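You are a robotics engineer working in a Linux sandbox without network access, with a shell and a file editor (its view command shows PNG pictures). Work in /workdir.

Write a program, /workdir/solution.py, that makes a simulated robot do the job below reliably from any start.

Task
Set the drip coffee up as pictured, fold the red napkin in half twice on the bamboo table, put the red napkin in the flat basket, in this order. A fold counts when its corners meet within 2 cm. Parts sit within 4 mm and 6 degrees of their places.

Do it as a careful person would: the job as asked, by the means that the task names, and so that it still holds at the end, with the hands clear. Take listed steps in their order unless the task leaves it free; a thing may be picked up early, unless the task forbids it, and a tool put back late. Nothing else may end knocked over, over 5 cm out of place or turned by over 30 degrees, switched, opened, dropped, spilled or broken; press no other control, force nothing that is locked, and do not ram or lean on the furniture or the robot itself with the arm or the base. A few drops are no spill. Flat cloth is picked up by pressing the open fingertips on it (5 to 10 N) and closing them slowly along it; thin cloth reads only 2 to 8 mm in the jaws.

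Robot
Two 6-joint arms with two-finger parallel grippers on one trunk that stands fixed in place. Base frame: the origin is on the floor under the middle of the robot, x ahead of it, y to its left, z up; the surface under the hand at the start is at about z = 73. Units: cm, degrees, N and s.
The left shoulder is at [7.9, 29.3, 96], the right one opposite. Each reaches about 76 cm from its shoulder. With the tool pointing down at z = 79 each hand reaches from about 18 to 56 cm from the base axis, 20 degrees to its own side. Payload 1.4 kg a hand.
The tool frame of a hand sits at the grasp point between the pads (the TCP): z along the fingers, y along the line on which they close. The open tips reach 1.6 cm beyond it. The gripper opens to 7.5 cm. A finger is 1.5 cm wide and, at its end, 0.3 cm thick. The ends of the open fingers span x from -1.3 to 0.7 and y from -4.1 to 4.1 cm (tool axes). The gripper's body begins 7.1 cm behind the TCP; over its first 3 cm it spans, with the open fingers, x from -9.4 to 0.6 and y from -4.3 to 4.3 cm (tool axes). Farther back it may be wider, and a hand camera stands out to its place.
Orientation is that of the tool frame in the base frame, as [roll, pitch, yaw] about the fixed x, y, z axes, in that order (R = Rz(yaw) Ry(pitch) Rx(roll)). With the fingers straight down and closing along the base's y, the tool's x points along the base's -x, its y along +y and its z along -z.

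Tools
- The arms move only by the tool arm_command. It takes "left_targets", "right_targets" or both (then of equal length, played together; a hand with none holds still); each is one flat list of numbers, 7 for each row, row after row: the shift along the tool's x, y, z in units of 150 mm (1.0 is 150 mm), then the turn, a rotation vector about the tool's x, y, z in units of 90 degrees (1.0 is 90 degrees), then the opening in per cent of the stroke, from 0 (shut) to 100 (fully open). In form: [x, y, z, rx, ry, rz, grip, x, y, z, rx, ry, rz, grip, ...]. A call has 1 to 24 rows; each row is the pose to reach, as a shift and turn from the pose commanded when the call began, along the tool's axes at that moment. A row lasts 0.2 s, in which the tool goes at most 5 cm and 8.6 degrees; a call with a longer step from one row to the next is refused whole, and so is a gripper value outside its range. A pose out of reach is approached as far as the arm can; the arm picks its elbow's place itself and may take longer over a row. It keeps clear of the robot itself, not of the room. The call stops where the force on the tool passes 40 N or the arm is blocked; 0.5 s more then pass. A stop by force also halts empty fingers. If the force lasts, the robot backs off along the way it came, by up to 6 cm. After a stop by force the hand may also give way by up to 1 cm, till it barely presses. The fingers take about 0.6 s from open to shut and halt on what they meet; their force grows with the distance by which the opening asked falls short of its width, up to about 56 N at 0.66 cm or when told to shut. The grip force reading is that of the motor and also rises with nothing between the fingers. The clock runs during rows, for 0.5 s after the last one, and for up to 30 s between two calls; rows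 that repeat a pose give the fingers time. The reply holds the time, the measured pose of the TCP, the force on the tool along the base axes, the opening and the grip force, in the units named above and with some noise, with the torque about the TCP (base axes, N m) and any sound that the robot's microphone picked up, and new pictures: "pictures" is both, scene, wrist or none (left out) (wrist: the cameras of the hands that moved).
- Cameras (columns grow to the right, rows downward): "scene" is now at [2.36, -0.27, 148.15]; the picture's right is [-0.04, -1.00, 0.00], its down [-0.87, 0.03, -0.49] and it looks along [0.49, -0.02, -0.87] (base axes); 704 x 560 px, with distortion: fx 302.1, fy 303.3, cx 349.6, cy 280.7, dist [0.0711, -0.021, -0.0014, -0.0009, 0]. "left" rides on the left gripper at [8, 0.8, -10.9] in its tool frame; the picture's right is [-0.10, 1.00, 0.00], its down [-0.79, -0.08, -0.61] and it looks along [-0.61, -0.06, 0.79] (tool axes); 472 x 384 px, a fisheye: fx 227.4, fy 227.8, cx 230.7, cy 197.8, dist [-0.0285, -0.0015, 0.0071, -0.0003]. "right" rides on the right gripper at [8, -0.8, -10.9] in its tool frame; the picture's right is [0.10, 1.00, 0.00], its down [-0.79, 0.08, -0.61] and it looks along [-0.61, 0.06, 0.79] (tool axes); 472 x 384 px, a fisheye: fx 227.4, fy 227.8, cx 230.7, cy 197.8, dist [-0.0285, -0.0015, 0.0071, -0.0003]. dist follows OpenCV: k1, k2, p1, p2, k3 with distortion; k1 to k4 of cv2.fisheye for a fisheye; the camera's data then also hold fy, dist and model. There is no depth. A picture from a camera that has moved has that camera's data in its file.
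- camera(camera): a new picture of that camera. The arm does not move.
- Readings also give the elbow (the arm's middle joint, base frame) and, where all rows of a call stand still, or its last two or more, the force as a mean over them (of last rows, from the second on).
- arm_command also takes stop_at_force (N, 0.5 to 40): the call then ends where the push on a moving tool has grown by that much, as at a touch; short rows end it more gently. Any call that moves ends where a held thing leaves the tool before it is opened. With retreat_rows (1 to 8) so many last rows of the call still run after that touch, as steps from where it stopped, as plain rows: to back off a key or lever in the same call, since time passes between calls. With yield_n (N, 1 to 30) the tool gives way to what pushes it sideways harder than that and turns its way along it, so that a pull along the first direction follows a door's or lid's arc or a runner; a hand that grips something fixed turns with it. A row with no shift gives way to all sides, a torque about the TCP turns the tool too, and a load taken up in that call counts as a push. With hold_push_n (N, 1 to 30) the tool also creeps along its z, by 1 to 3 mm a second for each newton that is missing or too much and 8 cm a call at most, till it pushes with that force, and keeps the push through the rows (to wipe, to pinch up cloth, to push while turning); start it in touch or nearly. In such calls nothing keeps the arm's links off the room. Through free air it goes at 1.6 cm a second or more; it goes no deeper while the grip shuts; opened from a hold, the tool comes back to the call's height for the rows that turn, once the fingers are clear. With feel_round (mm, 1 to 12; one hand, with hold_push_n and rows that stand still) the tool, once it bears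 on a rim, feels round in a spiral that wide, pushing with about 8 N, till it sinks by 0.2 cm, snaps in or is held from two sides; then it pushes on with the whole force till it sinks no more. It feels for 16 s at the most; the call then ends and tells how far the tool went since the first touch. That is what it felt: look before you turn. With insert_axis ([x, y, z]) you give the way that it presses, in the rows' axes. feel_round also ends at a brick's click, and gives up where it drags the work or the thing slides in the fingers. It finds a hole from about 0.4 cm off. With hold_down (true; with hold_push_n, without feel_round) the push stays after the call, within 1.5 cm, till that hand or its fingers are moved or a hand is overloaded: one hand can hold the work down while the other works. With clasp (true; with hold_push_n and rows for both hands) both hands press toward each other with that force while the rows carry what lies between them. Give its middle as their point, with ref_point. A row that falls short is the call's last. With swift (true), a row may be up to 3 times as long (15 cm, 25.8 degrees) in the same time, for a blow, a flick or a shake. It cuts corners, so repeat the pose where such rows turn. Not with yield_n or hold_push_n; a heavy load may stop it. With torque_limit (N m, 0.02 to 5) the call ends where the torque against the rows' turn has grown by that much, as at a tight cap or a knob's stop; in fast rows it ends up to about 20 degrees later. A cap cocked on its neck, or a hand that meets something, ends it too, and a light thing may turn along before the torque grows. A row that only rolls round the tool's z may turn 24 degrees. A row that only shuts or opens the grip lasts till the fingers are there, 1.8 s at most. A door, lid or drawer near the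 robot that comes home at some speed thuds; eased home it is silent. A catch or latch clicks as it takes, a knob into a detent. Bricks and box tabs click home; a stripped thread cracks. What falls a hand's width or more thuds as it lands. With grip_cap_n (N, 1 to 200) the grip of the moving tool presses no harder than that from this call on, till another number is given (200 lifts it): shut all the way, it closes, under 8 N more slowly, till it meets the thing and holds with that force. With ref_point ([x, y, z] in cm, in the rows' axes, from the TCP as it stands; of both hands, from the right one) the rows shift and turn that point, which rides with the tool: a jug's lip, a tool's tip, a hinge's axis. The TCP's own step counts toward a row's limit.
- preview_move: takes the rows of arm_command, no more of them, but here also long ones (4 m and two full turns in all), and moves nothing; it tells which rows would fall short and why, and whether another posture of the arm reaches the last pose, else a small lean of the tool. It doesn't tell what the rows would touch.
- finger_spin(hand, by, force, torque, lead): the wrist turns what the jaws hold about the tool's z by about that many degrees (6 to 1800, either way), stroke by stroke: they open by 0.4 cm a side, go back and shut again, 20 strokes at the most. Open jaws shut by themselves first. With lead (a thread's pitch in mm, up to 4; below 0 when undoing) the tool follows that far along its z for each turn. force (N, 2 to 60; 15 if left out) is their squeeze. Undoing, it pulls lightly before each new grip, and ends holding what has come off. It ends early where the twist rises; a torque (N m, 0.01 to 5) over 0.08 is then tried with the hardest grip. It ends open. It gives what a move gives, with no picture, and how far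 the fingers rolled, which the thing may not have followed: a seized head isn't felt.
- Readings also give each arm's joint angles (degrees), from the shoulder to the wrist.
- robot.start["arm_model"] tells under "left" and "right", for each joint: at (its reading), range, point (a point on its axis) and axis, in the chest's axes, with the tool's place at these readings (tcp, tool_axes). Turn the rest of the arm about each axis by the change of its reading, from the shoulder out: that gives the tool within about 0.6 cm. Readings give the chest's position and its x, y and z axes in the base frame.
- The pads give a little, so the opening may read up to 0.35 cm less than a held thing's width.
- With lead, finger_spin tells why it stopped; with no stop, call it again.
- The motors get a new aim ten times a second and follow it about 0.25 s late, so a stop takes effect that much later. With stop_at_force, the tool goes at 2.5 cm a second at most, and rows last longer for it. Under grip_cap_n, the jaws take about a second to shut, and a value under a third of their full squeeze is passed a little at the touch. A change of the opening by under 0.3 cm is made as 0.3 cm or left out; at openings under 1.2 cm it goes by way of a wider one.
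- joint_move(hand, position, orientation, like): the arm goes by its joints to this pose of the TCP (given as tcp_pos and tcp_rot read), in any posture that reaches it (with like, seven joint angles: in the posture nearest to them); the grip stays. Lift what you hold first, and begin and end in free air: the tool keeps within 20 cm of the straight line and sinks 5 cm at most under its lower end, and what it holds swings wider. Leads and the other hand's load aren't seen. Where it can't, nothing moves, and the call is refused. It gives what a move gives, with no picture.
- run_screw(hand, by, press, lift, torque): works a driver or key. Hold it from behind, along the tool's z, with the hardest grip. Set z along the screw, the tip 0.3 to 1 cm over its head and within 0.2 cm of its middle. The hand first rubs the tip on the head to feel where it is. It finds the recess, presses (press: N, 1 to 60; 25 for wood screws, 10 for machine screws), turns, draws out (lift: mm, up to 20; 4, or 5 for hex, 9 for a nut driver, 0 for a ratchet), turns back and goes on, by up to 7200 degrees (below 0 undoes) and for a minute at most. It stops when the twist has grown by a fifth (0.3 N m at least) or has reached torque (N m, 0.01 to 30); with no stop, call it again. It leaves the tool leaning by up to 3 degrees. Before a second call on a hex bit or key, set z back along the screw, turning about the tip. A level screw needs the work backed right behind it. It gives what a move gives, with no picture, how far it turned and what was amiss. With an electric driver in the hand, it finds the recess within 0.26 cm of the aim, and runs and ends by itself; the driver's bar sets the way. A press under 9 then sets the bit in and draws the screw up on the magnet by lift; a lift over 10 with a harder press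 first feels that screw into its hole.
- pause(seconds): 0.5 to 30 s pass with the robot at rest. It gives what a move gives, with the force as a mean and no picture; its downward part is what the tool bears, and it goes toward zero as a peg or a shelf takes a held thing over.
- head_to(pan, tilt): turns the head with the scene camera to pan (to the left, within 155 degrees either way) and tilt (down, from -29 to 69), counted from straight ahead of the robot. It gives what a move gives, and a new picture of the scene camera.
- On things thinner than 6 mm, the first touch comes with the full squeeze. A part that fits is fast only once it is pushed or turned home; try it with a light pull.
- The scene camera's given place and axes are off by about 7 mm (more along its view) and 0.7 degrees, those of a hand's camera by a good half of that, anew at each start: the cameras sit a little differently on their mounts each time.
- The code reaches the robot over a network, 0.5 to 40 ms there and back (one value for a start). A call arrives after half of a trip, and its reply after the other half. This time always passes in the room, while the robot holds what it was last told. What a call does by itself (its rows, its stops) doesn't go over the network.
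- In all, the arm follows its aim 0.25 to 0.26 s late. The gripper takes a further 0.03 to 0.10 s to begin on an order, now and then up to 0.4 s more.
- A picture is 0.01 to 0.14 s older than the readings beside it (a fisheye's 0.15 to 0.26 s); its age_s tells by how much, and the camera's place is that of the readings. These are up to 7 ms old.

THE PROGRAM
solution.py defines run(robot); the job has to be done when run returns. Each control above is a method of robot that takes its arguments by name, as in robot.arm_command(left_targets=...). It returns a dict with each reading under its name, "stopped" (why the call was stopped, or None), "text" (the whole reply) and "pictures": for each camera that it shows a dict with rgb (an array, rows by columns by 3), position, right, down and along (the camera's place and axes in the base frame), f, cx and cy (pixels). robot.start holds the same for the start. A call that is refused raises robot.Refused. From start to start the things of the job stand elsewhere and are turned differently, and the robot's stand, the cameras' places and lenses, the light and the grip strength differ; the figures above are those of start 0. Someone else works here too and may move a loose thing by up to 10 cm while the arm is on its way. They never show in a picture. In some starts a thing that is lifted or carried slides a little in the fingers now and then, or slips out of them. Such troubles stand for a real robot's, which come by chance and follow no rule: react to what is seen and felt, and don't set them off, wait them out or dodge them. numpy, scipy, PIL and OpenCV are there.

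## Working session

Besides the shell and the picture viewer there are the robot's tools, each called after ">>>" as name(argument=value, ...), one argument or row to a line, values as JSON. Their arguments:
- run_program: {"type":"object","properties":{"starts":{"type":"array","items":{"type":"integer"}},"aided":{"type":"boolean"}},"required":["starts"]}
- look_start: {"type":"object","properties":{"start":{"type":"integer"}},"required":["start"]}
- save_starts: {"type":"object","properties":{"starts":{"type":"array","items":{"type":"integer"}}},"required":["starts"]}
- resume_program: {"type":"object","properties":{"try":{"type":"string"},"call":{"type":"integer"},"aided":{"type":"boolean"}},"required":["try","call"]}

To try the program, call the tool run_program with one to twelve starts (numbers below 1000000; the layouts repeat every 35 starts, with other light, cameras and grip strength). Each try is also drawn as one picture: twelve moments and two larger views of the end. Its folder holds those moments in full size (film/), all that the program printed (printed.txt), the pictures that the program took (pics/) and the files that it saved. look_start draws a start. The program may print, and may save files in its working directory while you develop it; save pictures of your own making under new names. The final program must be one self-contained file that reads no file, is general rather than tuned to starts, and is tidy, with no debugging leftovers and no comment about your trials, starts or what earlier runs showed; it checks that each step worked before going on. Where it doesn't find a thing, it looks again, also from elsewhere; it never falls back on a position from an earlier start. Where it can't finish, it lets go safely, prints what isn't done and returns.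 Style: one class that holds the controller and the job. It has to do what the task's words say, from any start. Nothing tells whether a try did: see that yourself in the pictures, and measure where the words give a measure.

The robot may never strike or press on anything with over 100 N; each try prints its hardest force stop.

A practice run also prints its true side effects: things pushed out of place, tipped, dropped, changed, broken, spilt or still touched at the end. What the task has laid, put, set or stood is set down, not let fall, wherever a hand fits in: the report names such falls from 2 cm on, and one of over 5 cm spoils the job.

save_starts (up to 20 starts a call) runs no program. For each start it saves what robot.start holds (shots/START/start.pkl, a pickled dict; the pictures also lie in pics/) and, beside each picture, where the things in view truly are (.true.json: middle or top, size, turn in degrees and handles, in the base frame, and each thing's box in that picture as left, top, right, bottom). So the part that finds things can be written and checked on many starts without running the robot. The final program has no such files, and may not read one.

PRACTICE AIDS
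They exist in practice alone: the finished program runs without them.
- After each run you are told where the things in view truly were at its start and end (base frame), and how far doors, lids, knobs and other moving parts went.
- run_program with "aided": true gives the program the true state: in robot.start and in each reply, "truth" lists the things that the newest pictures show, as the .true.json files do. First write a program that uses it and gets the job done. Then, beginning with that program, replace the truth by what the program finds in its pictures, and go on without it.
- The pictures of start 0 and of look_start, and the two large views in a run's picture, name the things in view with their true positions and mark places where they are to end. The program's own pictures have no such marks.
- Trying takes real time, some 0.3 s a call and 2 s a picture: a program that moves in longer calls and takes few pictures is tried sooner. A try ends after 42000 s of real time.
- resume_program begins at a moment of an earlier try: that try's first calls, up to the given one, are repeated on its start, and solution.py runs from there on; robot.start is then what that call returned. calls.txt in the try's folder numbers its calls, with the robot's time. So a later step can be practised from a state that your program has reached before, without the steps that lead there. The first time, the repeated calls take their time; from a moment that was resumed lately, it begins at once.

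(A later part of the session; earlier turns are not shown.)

View /workdir/tmp/a.png

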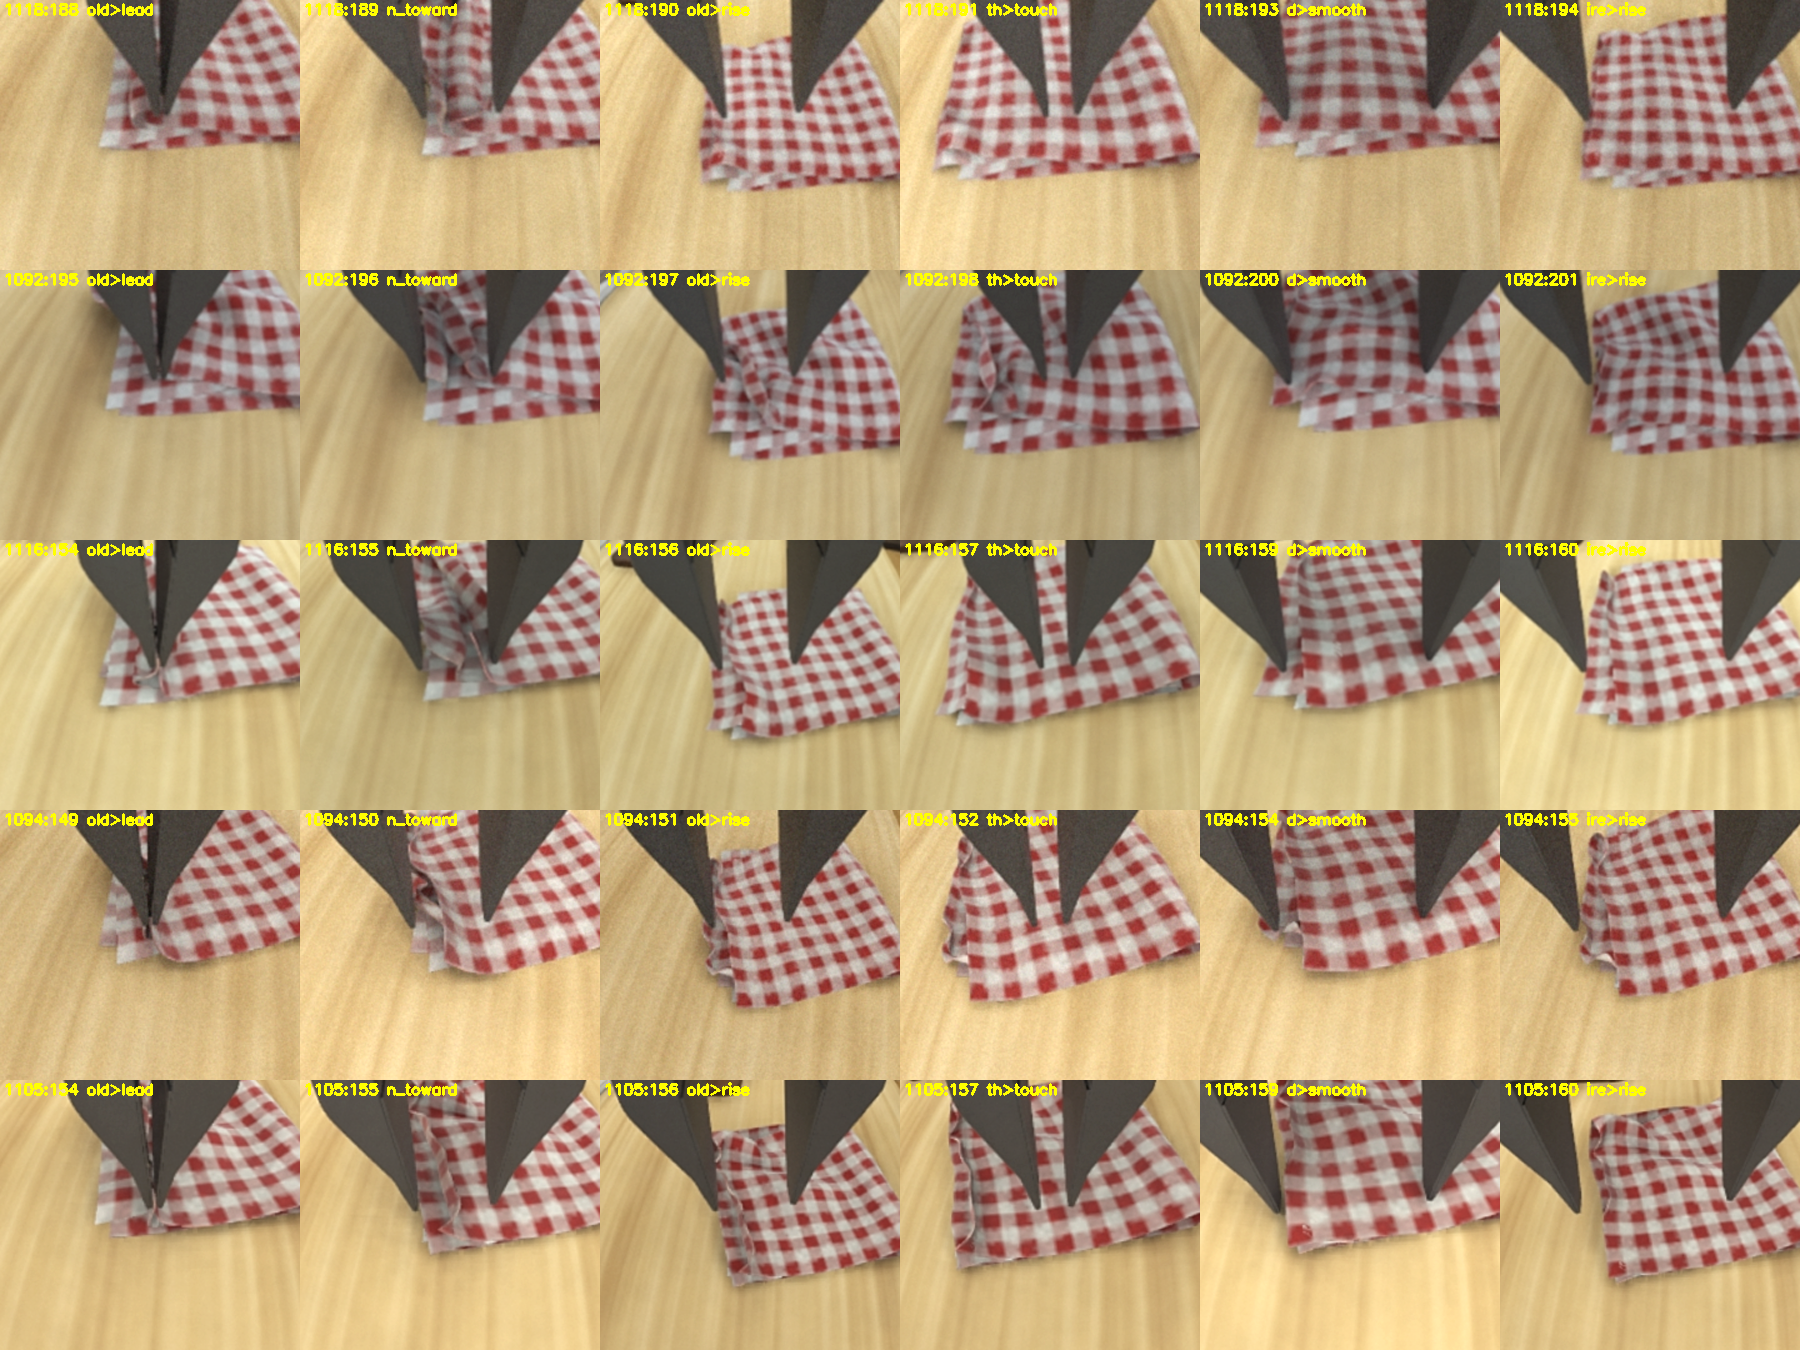

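```bash
cd /workdir/tmp && cat f29.py; cat ../src/45_cloth.py; python f29.py 049_1085 049_1113 049_1116 049_1094 049_1105
```

```text
# f29.py run_start...: left-hand zooms of the fold-2 pinch and landing
from seq import *
ims=[]
for k in sys.argv[1:]:
    L=load(k.replace('_','_start'));E=[e for e in L if 'second_fold' in e['where'] and e['cam']=='left']
    i=max(n for n,e in enumerate(E) if e['where'].endswith('pressed'));o=[n for n,e in enumerate(E) if e['where'].endswith('open_toward') and n>i]
    for n in [i,i+1,i+2,i+3]+[o[0]-1,o[0]] if o else [i,i+1,i+2,i+3,i+3,i+3]:
        e=E[min(n,len(E)-1)];im=pic(e)['rgb'][...,::-1];im=cv2.resize(im[115:235,170:303][::-1,::-1],(300,270),interpolation=cv2.INTER_CUBIC)
        im=np.clip(im*1.3,0,255).astype('u1');cv2.putText(im,'%s:%d %s'%(k[4:],e['i'],e['where'][-8:]),(3,14),0,.5,(0,255,255),2);ims.append(im)
cv2.imwrite('a.png',mont(ims,6))


# ---------------------------------------------------------------- how the hands hold cloth

SQUARE = 30.3


def strains(hand, pose, gap, poses):
    """What speaks against a pose: joint limits, reach and nearby things."""
    farther = shift(*2.5 * outward(hand, pose[:3, 3])) @ pose
    short = norm((links(hand, joints(hand, farther))[-1] - farther)[:3, 3])
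    room = min(clearance([pose], gap, poses, ('table', 'basket')),
               clearance([shift(z=z) @ pose for z in (0, 2, 4, 6)], gap, {name: poses[name] for name in STACKING}) - 0.5)
    return np.array([max(6 - leeway(hand, pose), 0) / 2.2 + 2 * short, 1.7 * max(1.5 - room, 0)])


def ease(aims, poses, guesses=None, level=(), fixed=None, gap=0.0, upright=10, onward=(0, 0, 0)):
    """For each hand's spot and yaw, the tool's pose with the least swing, lean and roll that reach it with ease.

    Also returns these tilts. The hands in level keep both fingertips equally high. fixed holds the pose of a hand that stays.
    """
    def unpack(values):
        tilts = {hand: tilt * [1, 1, hand not in level] for hand, tilt in zip(aims, values.reshape(-1, 3))}
        return {hand: tips_pose(spot, yaw + tilts[hand][0], *tilts[hand][1:]) for hand, (spot, yaw) in aims.items()}, tilts

    def faults(values):
        tools, tilts = unpack(values)
        both = {**(fixed or {}), **tools}
        parts = [[1.7 * max(margin - room_between(both), 0) if len(both) > 1 else 0]]
        for hand, tilt in tilts.items():
            parts += [(tilt - [0, upright, 0]) / ([15, 10, 1] if hand in level else [30, 40, 30]), strains(hand, shift(*onward) @ tools[hand], gap, poses)]
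        return np.concatenate(parts)

    margin = 1.8 + 0.15 * max(np.ptp([spot for spot, _ in aims.values()], axis=0).max() - 14, 0)
    starts = [np.ravel([(guesses or {}).get(hand, (0, upright, 0)) for hand in aims]), np.tile([0, 30, 0], len(aims))]
    fits = [least_squares(faults, start + 0.1, x_scale=10, ftol=0.01, max_nfev=15) for start in starts]
    return unpack(min(fits, key=lambda fit: fit.cost).x)


def gathering(pose, way, start, gap, step, follow):
    """The pose and gap of a hand that has gone from one gap to another on cloth that lies toward way.

    It follows by a share of the change, so that the inner finger stays, and rolls to keep the outer one a step lower.
    """
    pivot = shift(*carry(pose, TIPS) + way * gap / 2) @ turn(2, heading(way))
    roll = np.degrees(step / max(start + 0.3, 1.5) - step / max(gap + 0.3, 1.5))
    return shift(*way * (start - gap) * follow) @ pivot @ turn(1, roll) @ invert(pivot) @ pose, gap


def flat_frame(point, yaw):
    return shift(*point[:2], TABLE) @ turn(2, yaw)


def line_aims(frame, x, z, width, facings):
    """Each hand's spot and yaw for holding the ends of a line, x ahead of its frame and z over it."""
    return {hand: (carry(frame, [x, -SIDE[hand] * width / 2, z]), heading(frame[:2, 0]) + 90 * facing)
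            for hand, facing in facings.items()}


def strip_site(poses, edge, limit):
    """Where the first fold's open side is laid, no farther left than limit: a frame with x toward the fold.

    The strip points at the robot, keeps off the other things, and lets the hands finish both folds within easy reach.
    """
    area = np.array([[x, y, 0, 2.5] for x in np.linspace(0, 19, 5) for y in np.linspace(-15, 15, 7)])
    sites = []
    for slant, y in itertools.product(range(10, 31, 4), range(-10, 36)):
        site = flat_frame([0, y], slant - 90)
        site = shift(max(edge + V['margin'], 26) - carry(site, area[:, :3])[:, 0].min()) @ site
        balls = np.column_stack([carry(site, area[:, :3]), area[:, 3]])
        room = min(distance(balls, name, pose) for name, pose in poses.items() if name in RINGS)
        reaches = [norm(carry(site, spot)[:2] - [6, -30 * SIDE[hand]])
                   for hand, spot in (('left', [4.5, 14, 0]), ('right', [28, 0, 0]), ('right', [3.5, -14, 0]))]
        sites.append((np.sum(np.maximum(np.subtract(reaches, [56, 48, 50]), 0) ** 2) / 10 + slant / 10 + abs(y - 10) / 50
                      + 10 * max(-room, 0) + 5 * max(balls[:, 1].max() - limit, 0), len(sites), site))
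    return min(sites)[2]
```

View /workdir/tmp/a.png

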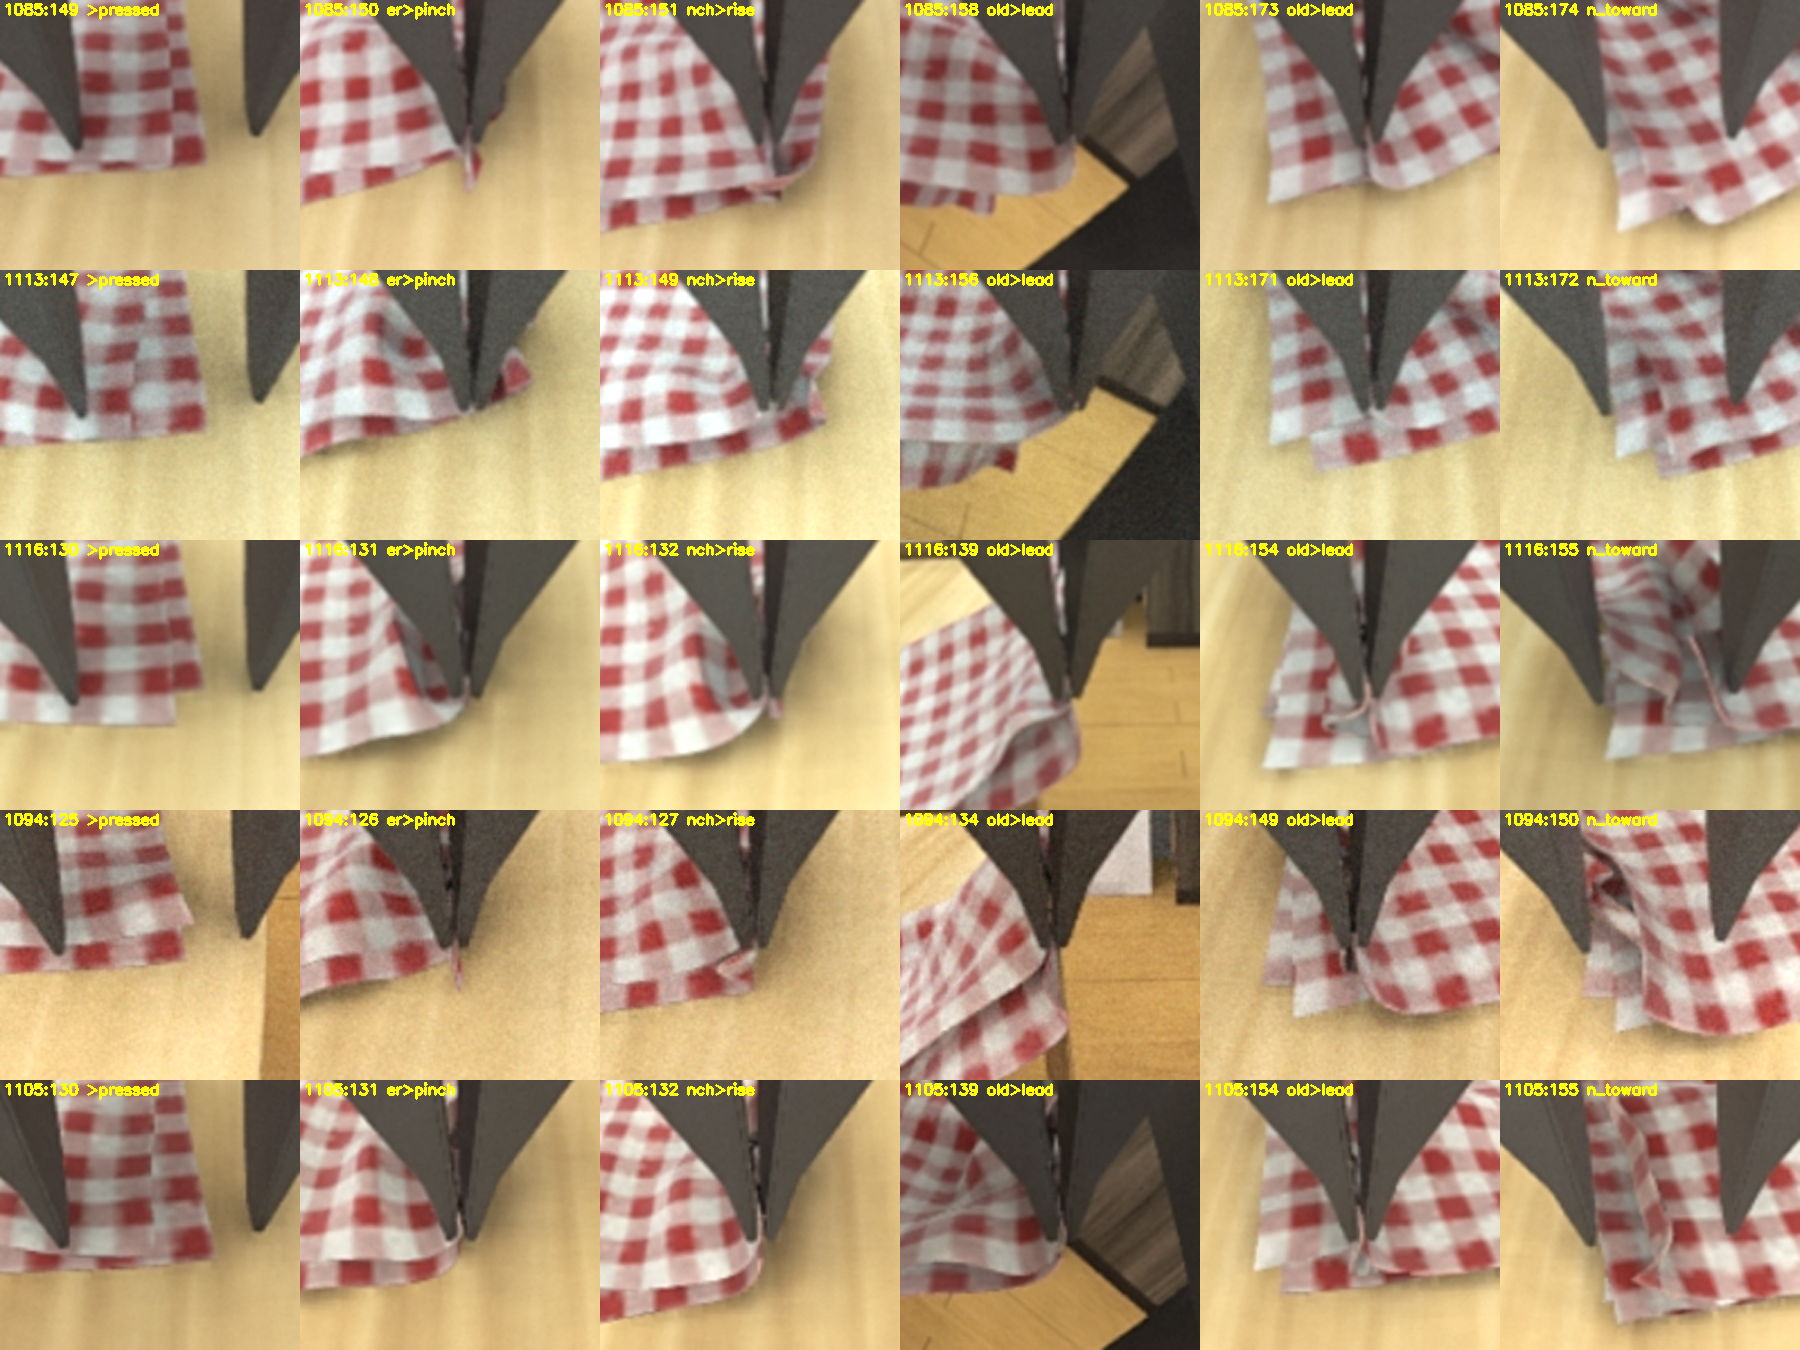

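```bash
cd /workdir; ls runs | sed 's/_start.*//' | uniq -c | tr '\n' ' '; cat src/30_vision.py | sed -n 1,233p
```

```text
      1 003       2 004       1 005       1 006       1 007       6 008       6 009       2 010       4 011       1 012       1 013       6 014       4 015      12 016       1 017       6 018       6 019       6 020       7 021       6 022       7 023       1 024       1 025       1 026       7 027       7 028       7 029       7 030       8 031      10 032       8 033       8 034       8 035       8 036      12 037      12 038       1 039       1 040      12 041      12 042      12 043      12 044      12 045      12 046      12 047      12 048      12 049 

# ---------------------------------------------------------------- finding edges in a picture

def project(picture, points):
    """The pixels of points given in the camera's frame."""
    x, y, z = np.moveaxis(points, -1, 0)
    k = picture['dist']
    if picture['model'] == 'fisheye':
        r = np.hypot(x, y) + 1e-9
        angle = np.arctan2(r, z)
        a = np.minimum(angle, 1.3) ** 2
        scale = angle * (1 + a * (k[0] + a * (k[1] + a * (k[2] + a * k[3])))) / r
        u, v = x * scale, y * scale
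    else:
        x, y = x / np.maximum(z, 1), y / np.maximum(z, 1)
        a = np.minimum(x * x + y * y, 3)
        scale = 1 + a * (k[0] + a * (k[1] + a * k[4]))
        u = x * scale + 2 * k[2] * x * y + k[3] * (a + 2 * x * x)
        v = y * scale + 2 * k[3] * x * y + k[2] * (a + 2 * y * y)
    return np.stack([u * picture['f'] + picture['cx'], v * picture['fy'] + picture['cy']], -1)


def camera_pose(picture):
    u, _, vt = np.linalg.svd(np.array([picture['right'], picture['down'], picture['along']], float).T)
    pose = shift(*picture['position'])
    pose[:3, :3] = u @ vt
    return pose


def colour_planes(rgb):
    """Brightness, blueness and redness, all free of the exposure. Overexposed wood is restored from its blue."""
    smooth = cv2.GaussianBlur(np.asarray(rgb, np.float32), (0, 0), 0.8)
    burnt = np.clip((smooth[..., :2] - 240) / 10, 0, 1) * np.clip((232 - smooth[..., 2:]) / 12, 0, 1)
    smooth[..., :2] += burnt * np.maximum(smooth[..., 2:] * [1.47, 1.34] - smooth[..., :2], 0)
    grey = smooth.mean(2)
    red, green, blue = np.moveaxis(np.log(smooth + 12), 2, 0)
    light = max(float(np.percentile(grey, 85)), 60.0)
    return np.dstack([grey / light, blue - (red + green) / 2, red - green])


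def sample(image, pixels):
    pixels = np.asarray(pixels, np.float32)
    rows = pixels.reshape(-1, pixels.shape[-2], 2)
    parts = [cv2.remap(image, rows[i:i + 30000], None, cv2.INTER_LINEAR) for i in range(0, len(rows), 30000)]
    return np.concatenate(parts).reshape(pixels.shape[:-1] + image.shape[2:])


def edge_rows(points, along, outward, look):
    """Edge points, one a row: place, tangent, outward direction and look."""
    parts = [np.broadcast_to(part, (len(points), np.shape(part)[-1])) for part in (points, along, outward, look)]
    return np.hstack(parts)


def ring_edges(eye, look, half, radius, height, x=0, y=0, long=0, wide=0):
    count = int(np.clip(14 * radius, 10, 36)) // 4 * 4 if long == 0 else 12
    angles = (np.arange(count) + 0.5) * 2 * np.pi / count
    outward = np.column_stack([np.cos(angles), np.sin(angles), np.zeros(count)])
    points = radius * outward + np.sign(outward) * [long, wide, 0]
    if long:
        run = np.linspace(-1, 1, 13)
        for side in np.array([[1, 0, 0], [0, 1, 0], [-1, 0, 0], [0, -1, 0]]):
            straight = (side + np.outer(run, side[[1, 0, 2]])) * [long, wide, 0] + radius * side
            points, outward = np.vstack([points, straight]), np.vstack([outward, np.tile(side, (len(run), 1))])
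    points = points + [x, y, height]
    sight = (eye - points) / norm(eye - points, axis=1)[:, None]
    facing = (sight * outward).sum(1)
    lowest, highest = SLOPES.get(look, (0.12, 1))
    shows = (facing * half >= 0.25 * (look in (GROOVE, SKYLINE))) & (sight[:, 2] > lowest) & (sight[:, 2] <= highest)
    return edge_rows(points, np.cross([0, 0, 1], outward), outward, look)[shows]


def wall_edges(eye, look, r0, z0, r1, z1):
    slope = (r1 - r0) / (z1 - z0)
    cosine = (r0 + slope * (eye[2] - z0)) / max(norm(eye[:2]), 1e-6)
    if cosine > 0.6:
        return np.zeros((0, 14))
    share = np.linspace(0, 1, int(2 * (z1 - z0)) + 1)[:, None]
    rows = []
    for side in (1, -1):
        outward = turn(2, heading(eye) + side * np.degrees(np.arccos(max(cosine, -1))))[:3, 0]
        bottom, top = r0 * outward + [0, 0, z0], r1 * outward + [0, 0, z1]
        rows.append(edge_rows(bottom + share * (top - bottom), (top - bottom) / (z1 - z0), outward, look))
    return np.vstack(rows)


def hem_edges():
    rows = []
    for start, end, bows in zip(CORNERS, np.roll(CORNERS, -1, 0), BOWS):
        outward = np.cross(end - start, [0, 0, 1]) / norm(end - start)
        line = np.linspace(start, end, len(bows) + 2) + np.outer([0, *bows, 0], outward)
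        rows.append(edge_rows((line[:-1] + line[1:]) / 2, np.diff(line, axis=0), outward, PINK))
    return np.vstack(rows)


def thing_edges(name, eye):
    """The edges of a thing that face an eye, all in the thing's frame."""
    if name == 'napkin':
        return hem_edges()
    return np.vstack([ring_edges(eye, *ring) for ring in RINGS[name]]
                     + [wall_edges(eye, *wall) for wall in WALLS.get(name, [])])


def finger_edges(gap):
    rows = []
    for side, (line, outward) in itertools.product((1, -1), ((FINGER_BACK, 1), (FINGER_FACE, -1))):
        line = (line + [0, gap / 2, 0]) * [1, side, 1]
        steps = np.diff(line, axis=0)
        for share in (0.25, 0.75):
            rows.append(edge_rows(line[:-1] + share * steps, steps, [0, side * outward, 0], DARK))
    return np.vstack(rows)


def behind(points, eye, radius, bottom, top):
    """Whether an upright cylinder at the origin hides the points from the eye."""
    ray = eye - points
    rise = np.where(abs(ray[:, 2]) < 1e-6, 1e-6, ray[:, 2])
    first, last = np.sort([(bottom - points[:, 2]) / rise, (top - points[:, 2]) / rise], axis=0)
    first, last = np.maximum(first, 0), np.minimum(last, 1)
    nearest = np.clip(-(points[:, :2] * ray[:, :2]).sum(1) / ((ray[:, :2] ** 2).sum(1) + 1e-9), first, last)
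    return (last > first) & (norm(points[:, :2] + nearest[:, None] * ray[:, :2], axis=1) < radius)


def unhidden_edges(name, poses, eye):
    """The edges of a thing that no part hides from the eye. The tumbler hides nothing of itself."""
    edges = thing_edges(name, carry(invert(poses[name]), eye))
    if name in SEATS and 'server' in poses:
        points = carry(invert(poses['server']) @ poses[name], edges[:, :3])
        edges = edges[(points[:, 2] > RING_TOP + 0.1) | (norm(points[:, :2] - SEATS[name][:2], axis=1) > 3.2)]
    for other in BODIES.keys() & poses.keys() - {'tumbler'}.intersection([name]):
        there = invert(poses[other])
        points, grow = carry(there @ poses[name], edges[:, :3]), (-0.2 if other == name else 0.25)
        hidden = [behind(points, carry(there, eye), r + grow, z0 - grow, z1 + grow) for r, z0, z1 in BODIES[other]
                  if z1 - z0 + 2 * grow > 0]
        edges = edges[~np.any(hidden + [np.zeros(len(edges), bool)], axis=0)]
    return edges


def hand_mask(picture, tool, gap):
    """Ones where a hand camera sees past its own hand; tool is the hand's pose in the camera's frame."""
    mask = np.zeros(picture['planes'].shape[:2], np.uint8)
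    cv2.circle(mask, (round(picture['cx']), round(picture['cy'])), 228, 1, -1)
    finger = np.vstack([[[0.5, 0, TIP], [0.5, 0.3, TIP]], FINGER_BACK, [[0.6, 2.6, -5.7], [-8, 0.3, -6]],
                        FINGER_FACE[::-1]]) + [0, gap / 2, 0]
    palm = [[0.6, y, -5.3] for y in range(-6, 7)] + [[4, 7, -9], [6, 3, -11], [6, -3, -11], [4, -7, -9]]
    for outline in (finger, finger * [1, -1, 1], palm):
        cv2.fillPoly(mask, [np.round(project(picture, carry(tool, outline))).astype(np.int32)], 0)
    mask[round(picture['cy']) + 75:] = 0
    return cv2.erode(mask, np.ones((7, 7), np.uint8)).astype(np.float32)


def in_picture(picture, pose, edges):
    """The edges' pixels, their outward normals in the picture and their half widths in pixels."""
    points = carry(pose, edges[:, :3])
    pixels = project(picture, points)
    along, outward = (project(picture, points + 0.02 * edges[:, i:i + 3] @ pose[:3, :3].T) - pixels for i in (3, 6))
    normals = along[:, ::-1] * [1, -1] / (norm(along, axis=1)[:, None] + 1e-12)
    normals *= np.where((normals * outward).sum(1) < 0, -1, 1)[:, None]
    least = np.where(edges[:, 9] == RIDGE, 1.8, 1.1)
    return pixels, normals, np.maximum(edges[:, 13] * picture['f'] / norm(points, axis=1), least)


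def strength(picture, edges, pixels, reach):
    """How much the picture looks like the edges at these pixels, when read at reach to both sides."""
    kind, weights = edges[:, 9], edges[:, 10:13].astype(np.float32)
    inner, middle, outer = (sample(picture['planes'], pixels + k * reach) * weights for k in (-1, 0, 1))
    step, ridge = (outer - inner).sum(-1), (2 * middle - inner - outer).sum(-1)
    contrast = norm(outer - inner, axis=-1) - 0.04
    return np.choose(kind.astype(int), [step, ridge, contrast, np.maximum(step, 0.6 * contrast)])


def match(picture, pose, edges, offsets, blur=1.0):
    """How well the edges match, from 0 to 1, for each of many offsets in the camera's frame."""
    _, normals, widths = in_picture(picture, pose, edges)
    pixels = project(picture, (carry(pose, edges[:, :3]) + offsets[:, None]).astype(np.float32))
    value = strength(picture, edges, pixels, normals * np.maximum(widths, blur)[:, None])
    return (np.clip(value / 0.3, -0.5, 1) * sample(picture['clear'], pixels)).mean(1)


def best_offset(picture, pose, edges, spread):
    """The offset of the best match among those that the pose's covariance allows."""
    middle = carry(pose, edges[:, :3].mean(0))
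    lever = np.hstack([pose[:3, :3], pose[:3, :3] @ np.cross(edges[:, :3].mean(0), np.eye(3)) * np.pi / 180])
    spread = lever @ spread @ lever.T + 0.05 ** 2 * np.eye(3)
    optics = derive(lambda point: project(picture, point), middle, range(3))[1]
    flat = optics @ spread @ optics.T
    variances, axes = np.linalg.eigh(flat)
    limits = np.minimum(3.5 * np.sqrt(variances) + 1, 70)
    grid = np.array(list(itertools.product(*(np.arange(-(k // 1.3), k // 1.3 + 1) * 1.3 for k in limits))))
    offsets = grid @ (spread @ optics.T @ np.linalg.solve(flat, axes)).T
    score = match(picture, pose, edges, offsets, 1.5) - 0.008 * (grid ** 2 / (variances + 1)).sum(1)
    return offsets[np.argmax(score)]


def nearest_edges(picture, pose, edges, span):
    """For each edge point: where the picture shows it, its normal and whether it was found."""
    pixels, normals, widths = in_picture(picture, pose, edges)
    steps = np.arange(-span, span + 0.01, 0.5)
    value = strength(picture, edges, pixels + steps[:, None, None] * normals, normals * widths[:, None])
    best = np.clip(np.argmax(value * np.exp(-0.5 * (steps[:, None] / span) ** 2), 0), 1, len(steps) - 2)
    before, peak, after = (value[best + k, np.arange(len(edges))] for k in (-1, 0, 1))
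    offset = 0.5 * (before - after) / np.minimum(before - 2 * peak + after, -1e-6)
    found = (peak > 0.07) & (abs(offset) < 1.5) & (sample(picture['clear'], pixels) > 0.9)
    return pixels + (steps[best] + 0.5 * np.clip(offset, -1.5, 1.5))[:, None] * normals, normals, found


def fit_edges(picture, pose, spread, edges_at):
    """Fits a thing's pose in the camera's frame, from a guess with covariance spread.

    Returns the pose, the share of its edges that were found, and the picture's evidence as a
    matrix and a vector whose difference for a twist of that pose is a standard normal error.
    """
    guess = pose
    pose = shift(*best_offset(picture, pose, edges_at(pose), spread)) @ pose
    for span in (5, 4, 3, 2, 2):
        edges = edges_at(pose)
        if len(edges) < 6:
            return pose, 0.0, None
        pixels, normals, found = nearest_edges(picture, pose, edges, span)
        zoom = picture['f'] / norm(carry(pose, edges[:, :3]), axis=1)
        noise = np.hypot(0.25, np.clip(0.3 * edges[:, 13], 0.025, 0.04) * zoom)
        for _ in range(2):
            miss, slope = derive(
                lambda v: ((project(picture, carry(pose @ twist(v), edges[:, :3])) - pixels) * normals).sum(1),
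                np.zeros(6), range(6))
            weight = found / (1 + (miss / (noise * span * 0.6)) ** 2) / noise / np.sqrt(max(found.sum() / 14, 1))
            matrix, vector = slope * weight[:, None], -miss * weight
            back = untwist(invert(pose) @ guess)
            gain = np.linalg.solve(np.eye(6) + spread @ matrix.T @ matrix, spread @ matrix.T)
            step = back + gain @ (vector - matrix @ back)
            pose, vector, miss = pose @ twist(step), vector - matrix @ step, miss + slope @ step
    basis, matrix = np.linalg.qr(matrix)
    return pose, np.mean(found & (abs(miss) < 2.5 * noise)), (matrix, basis.T @ vector)
```

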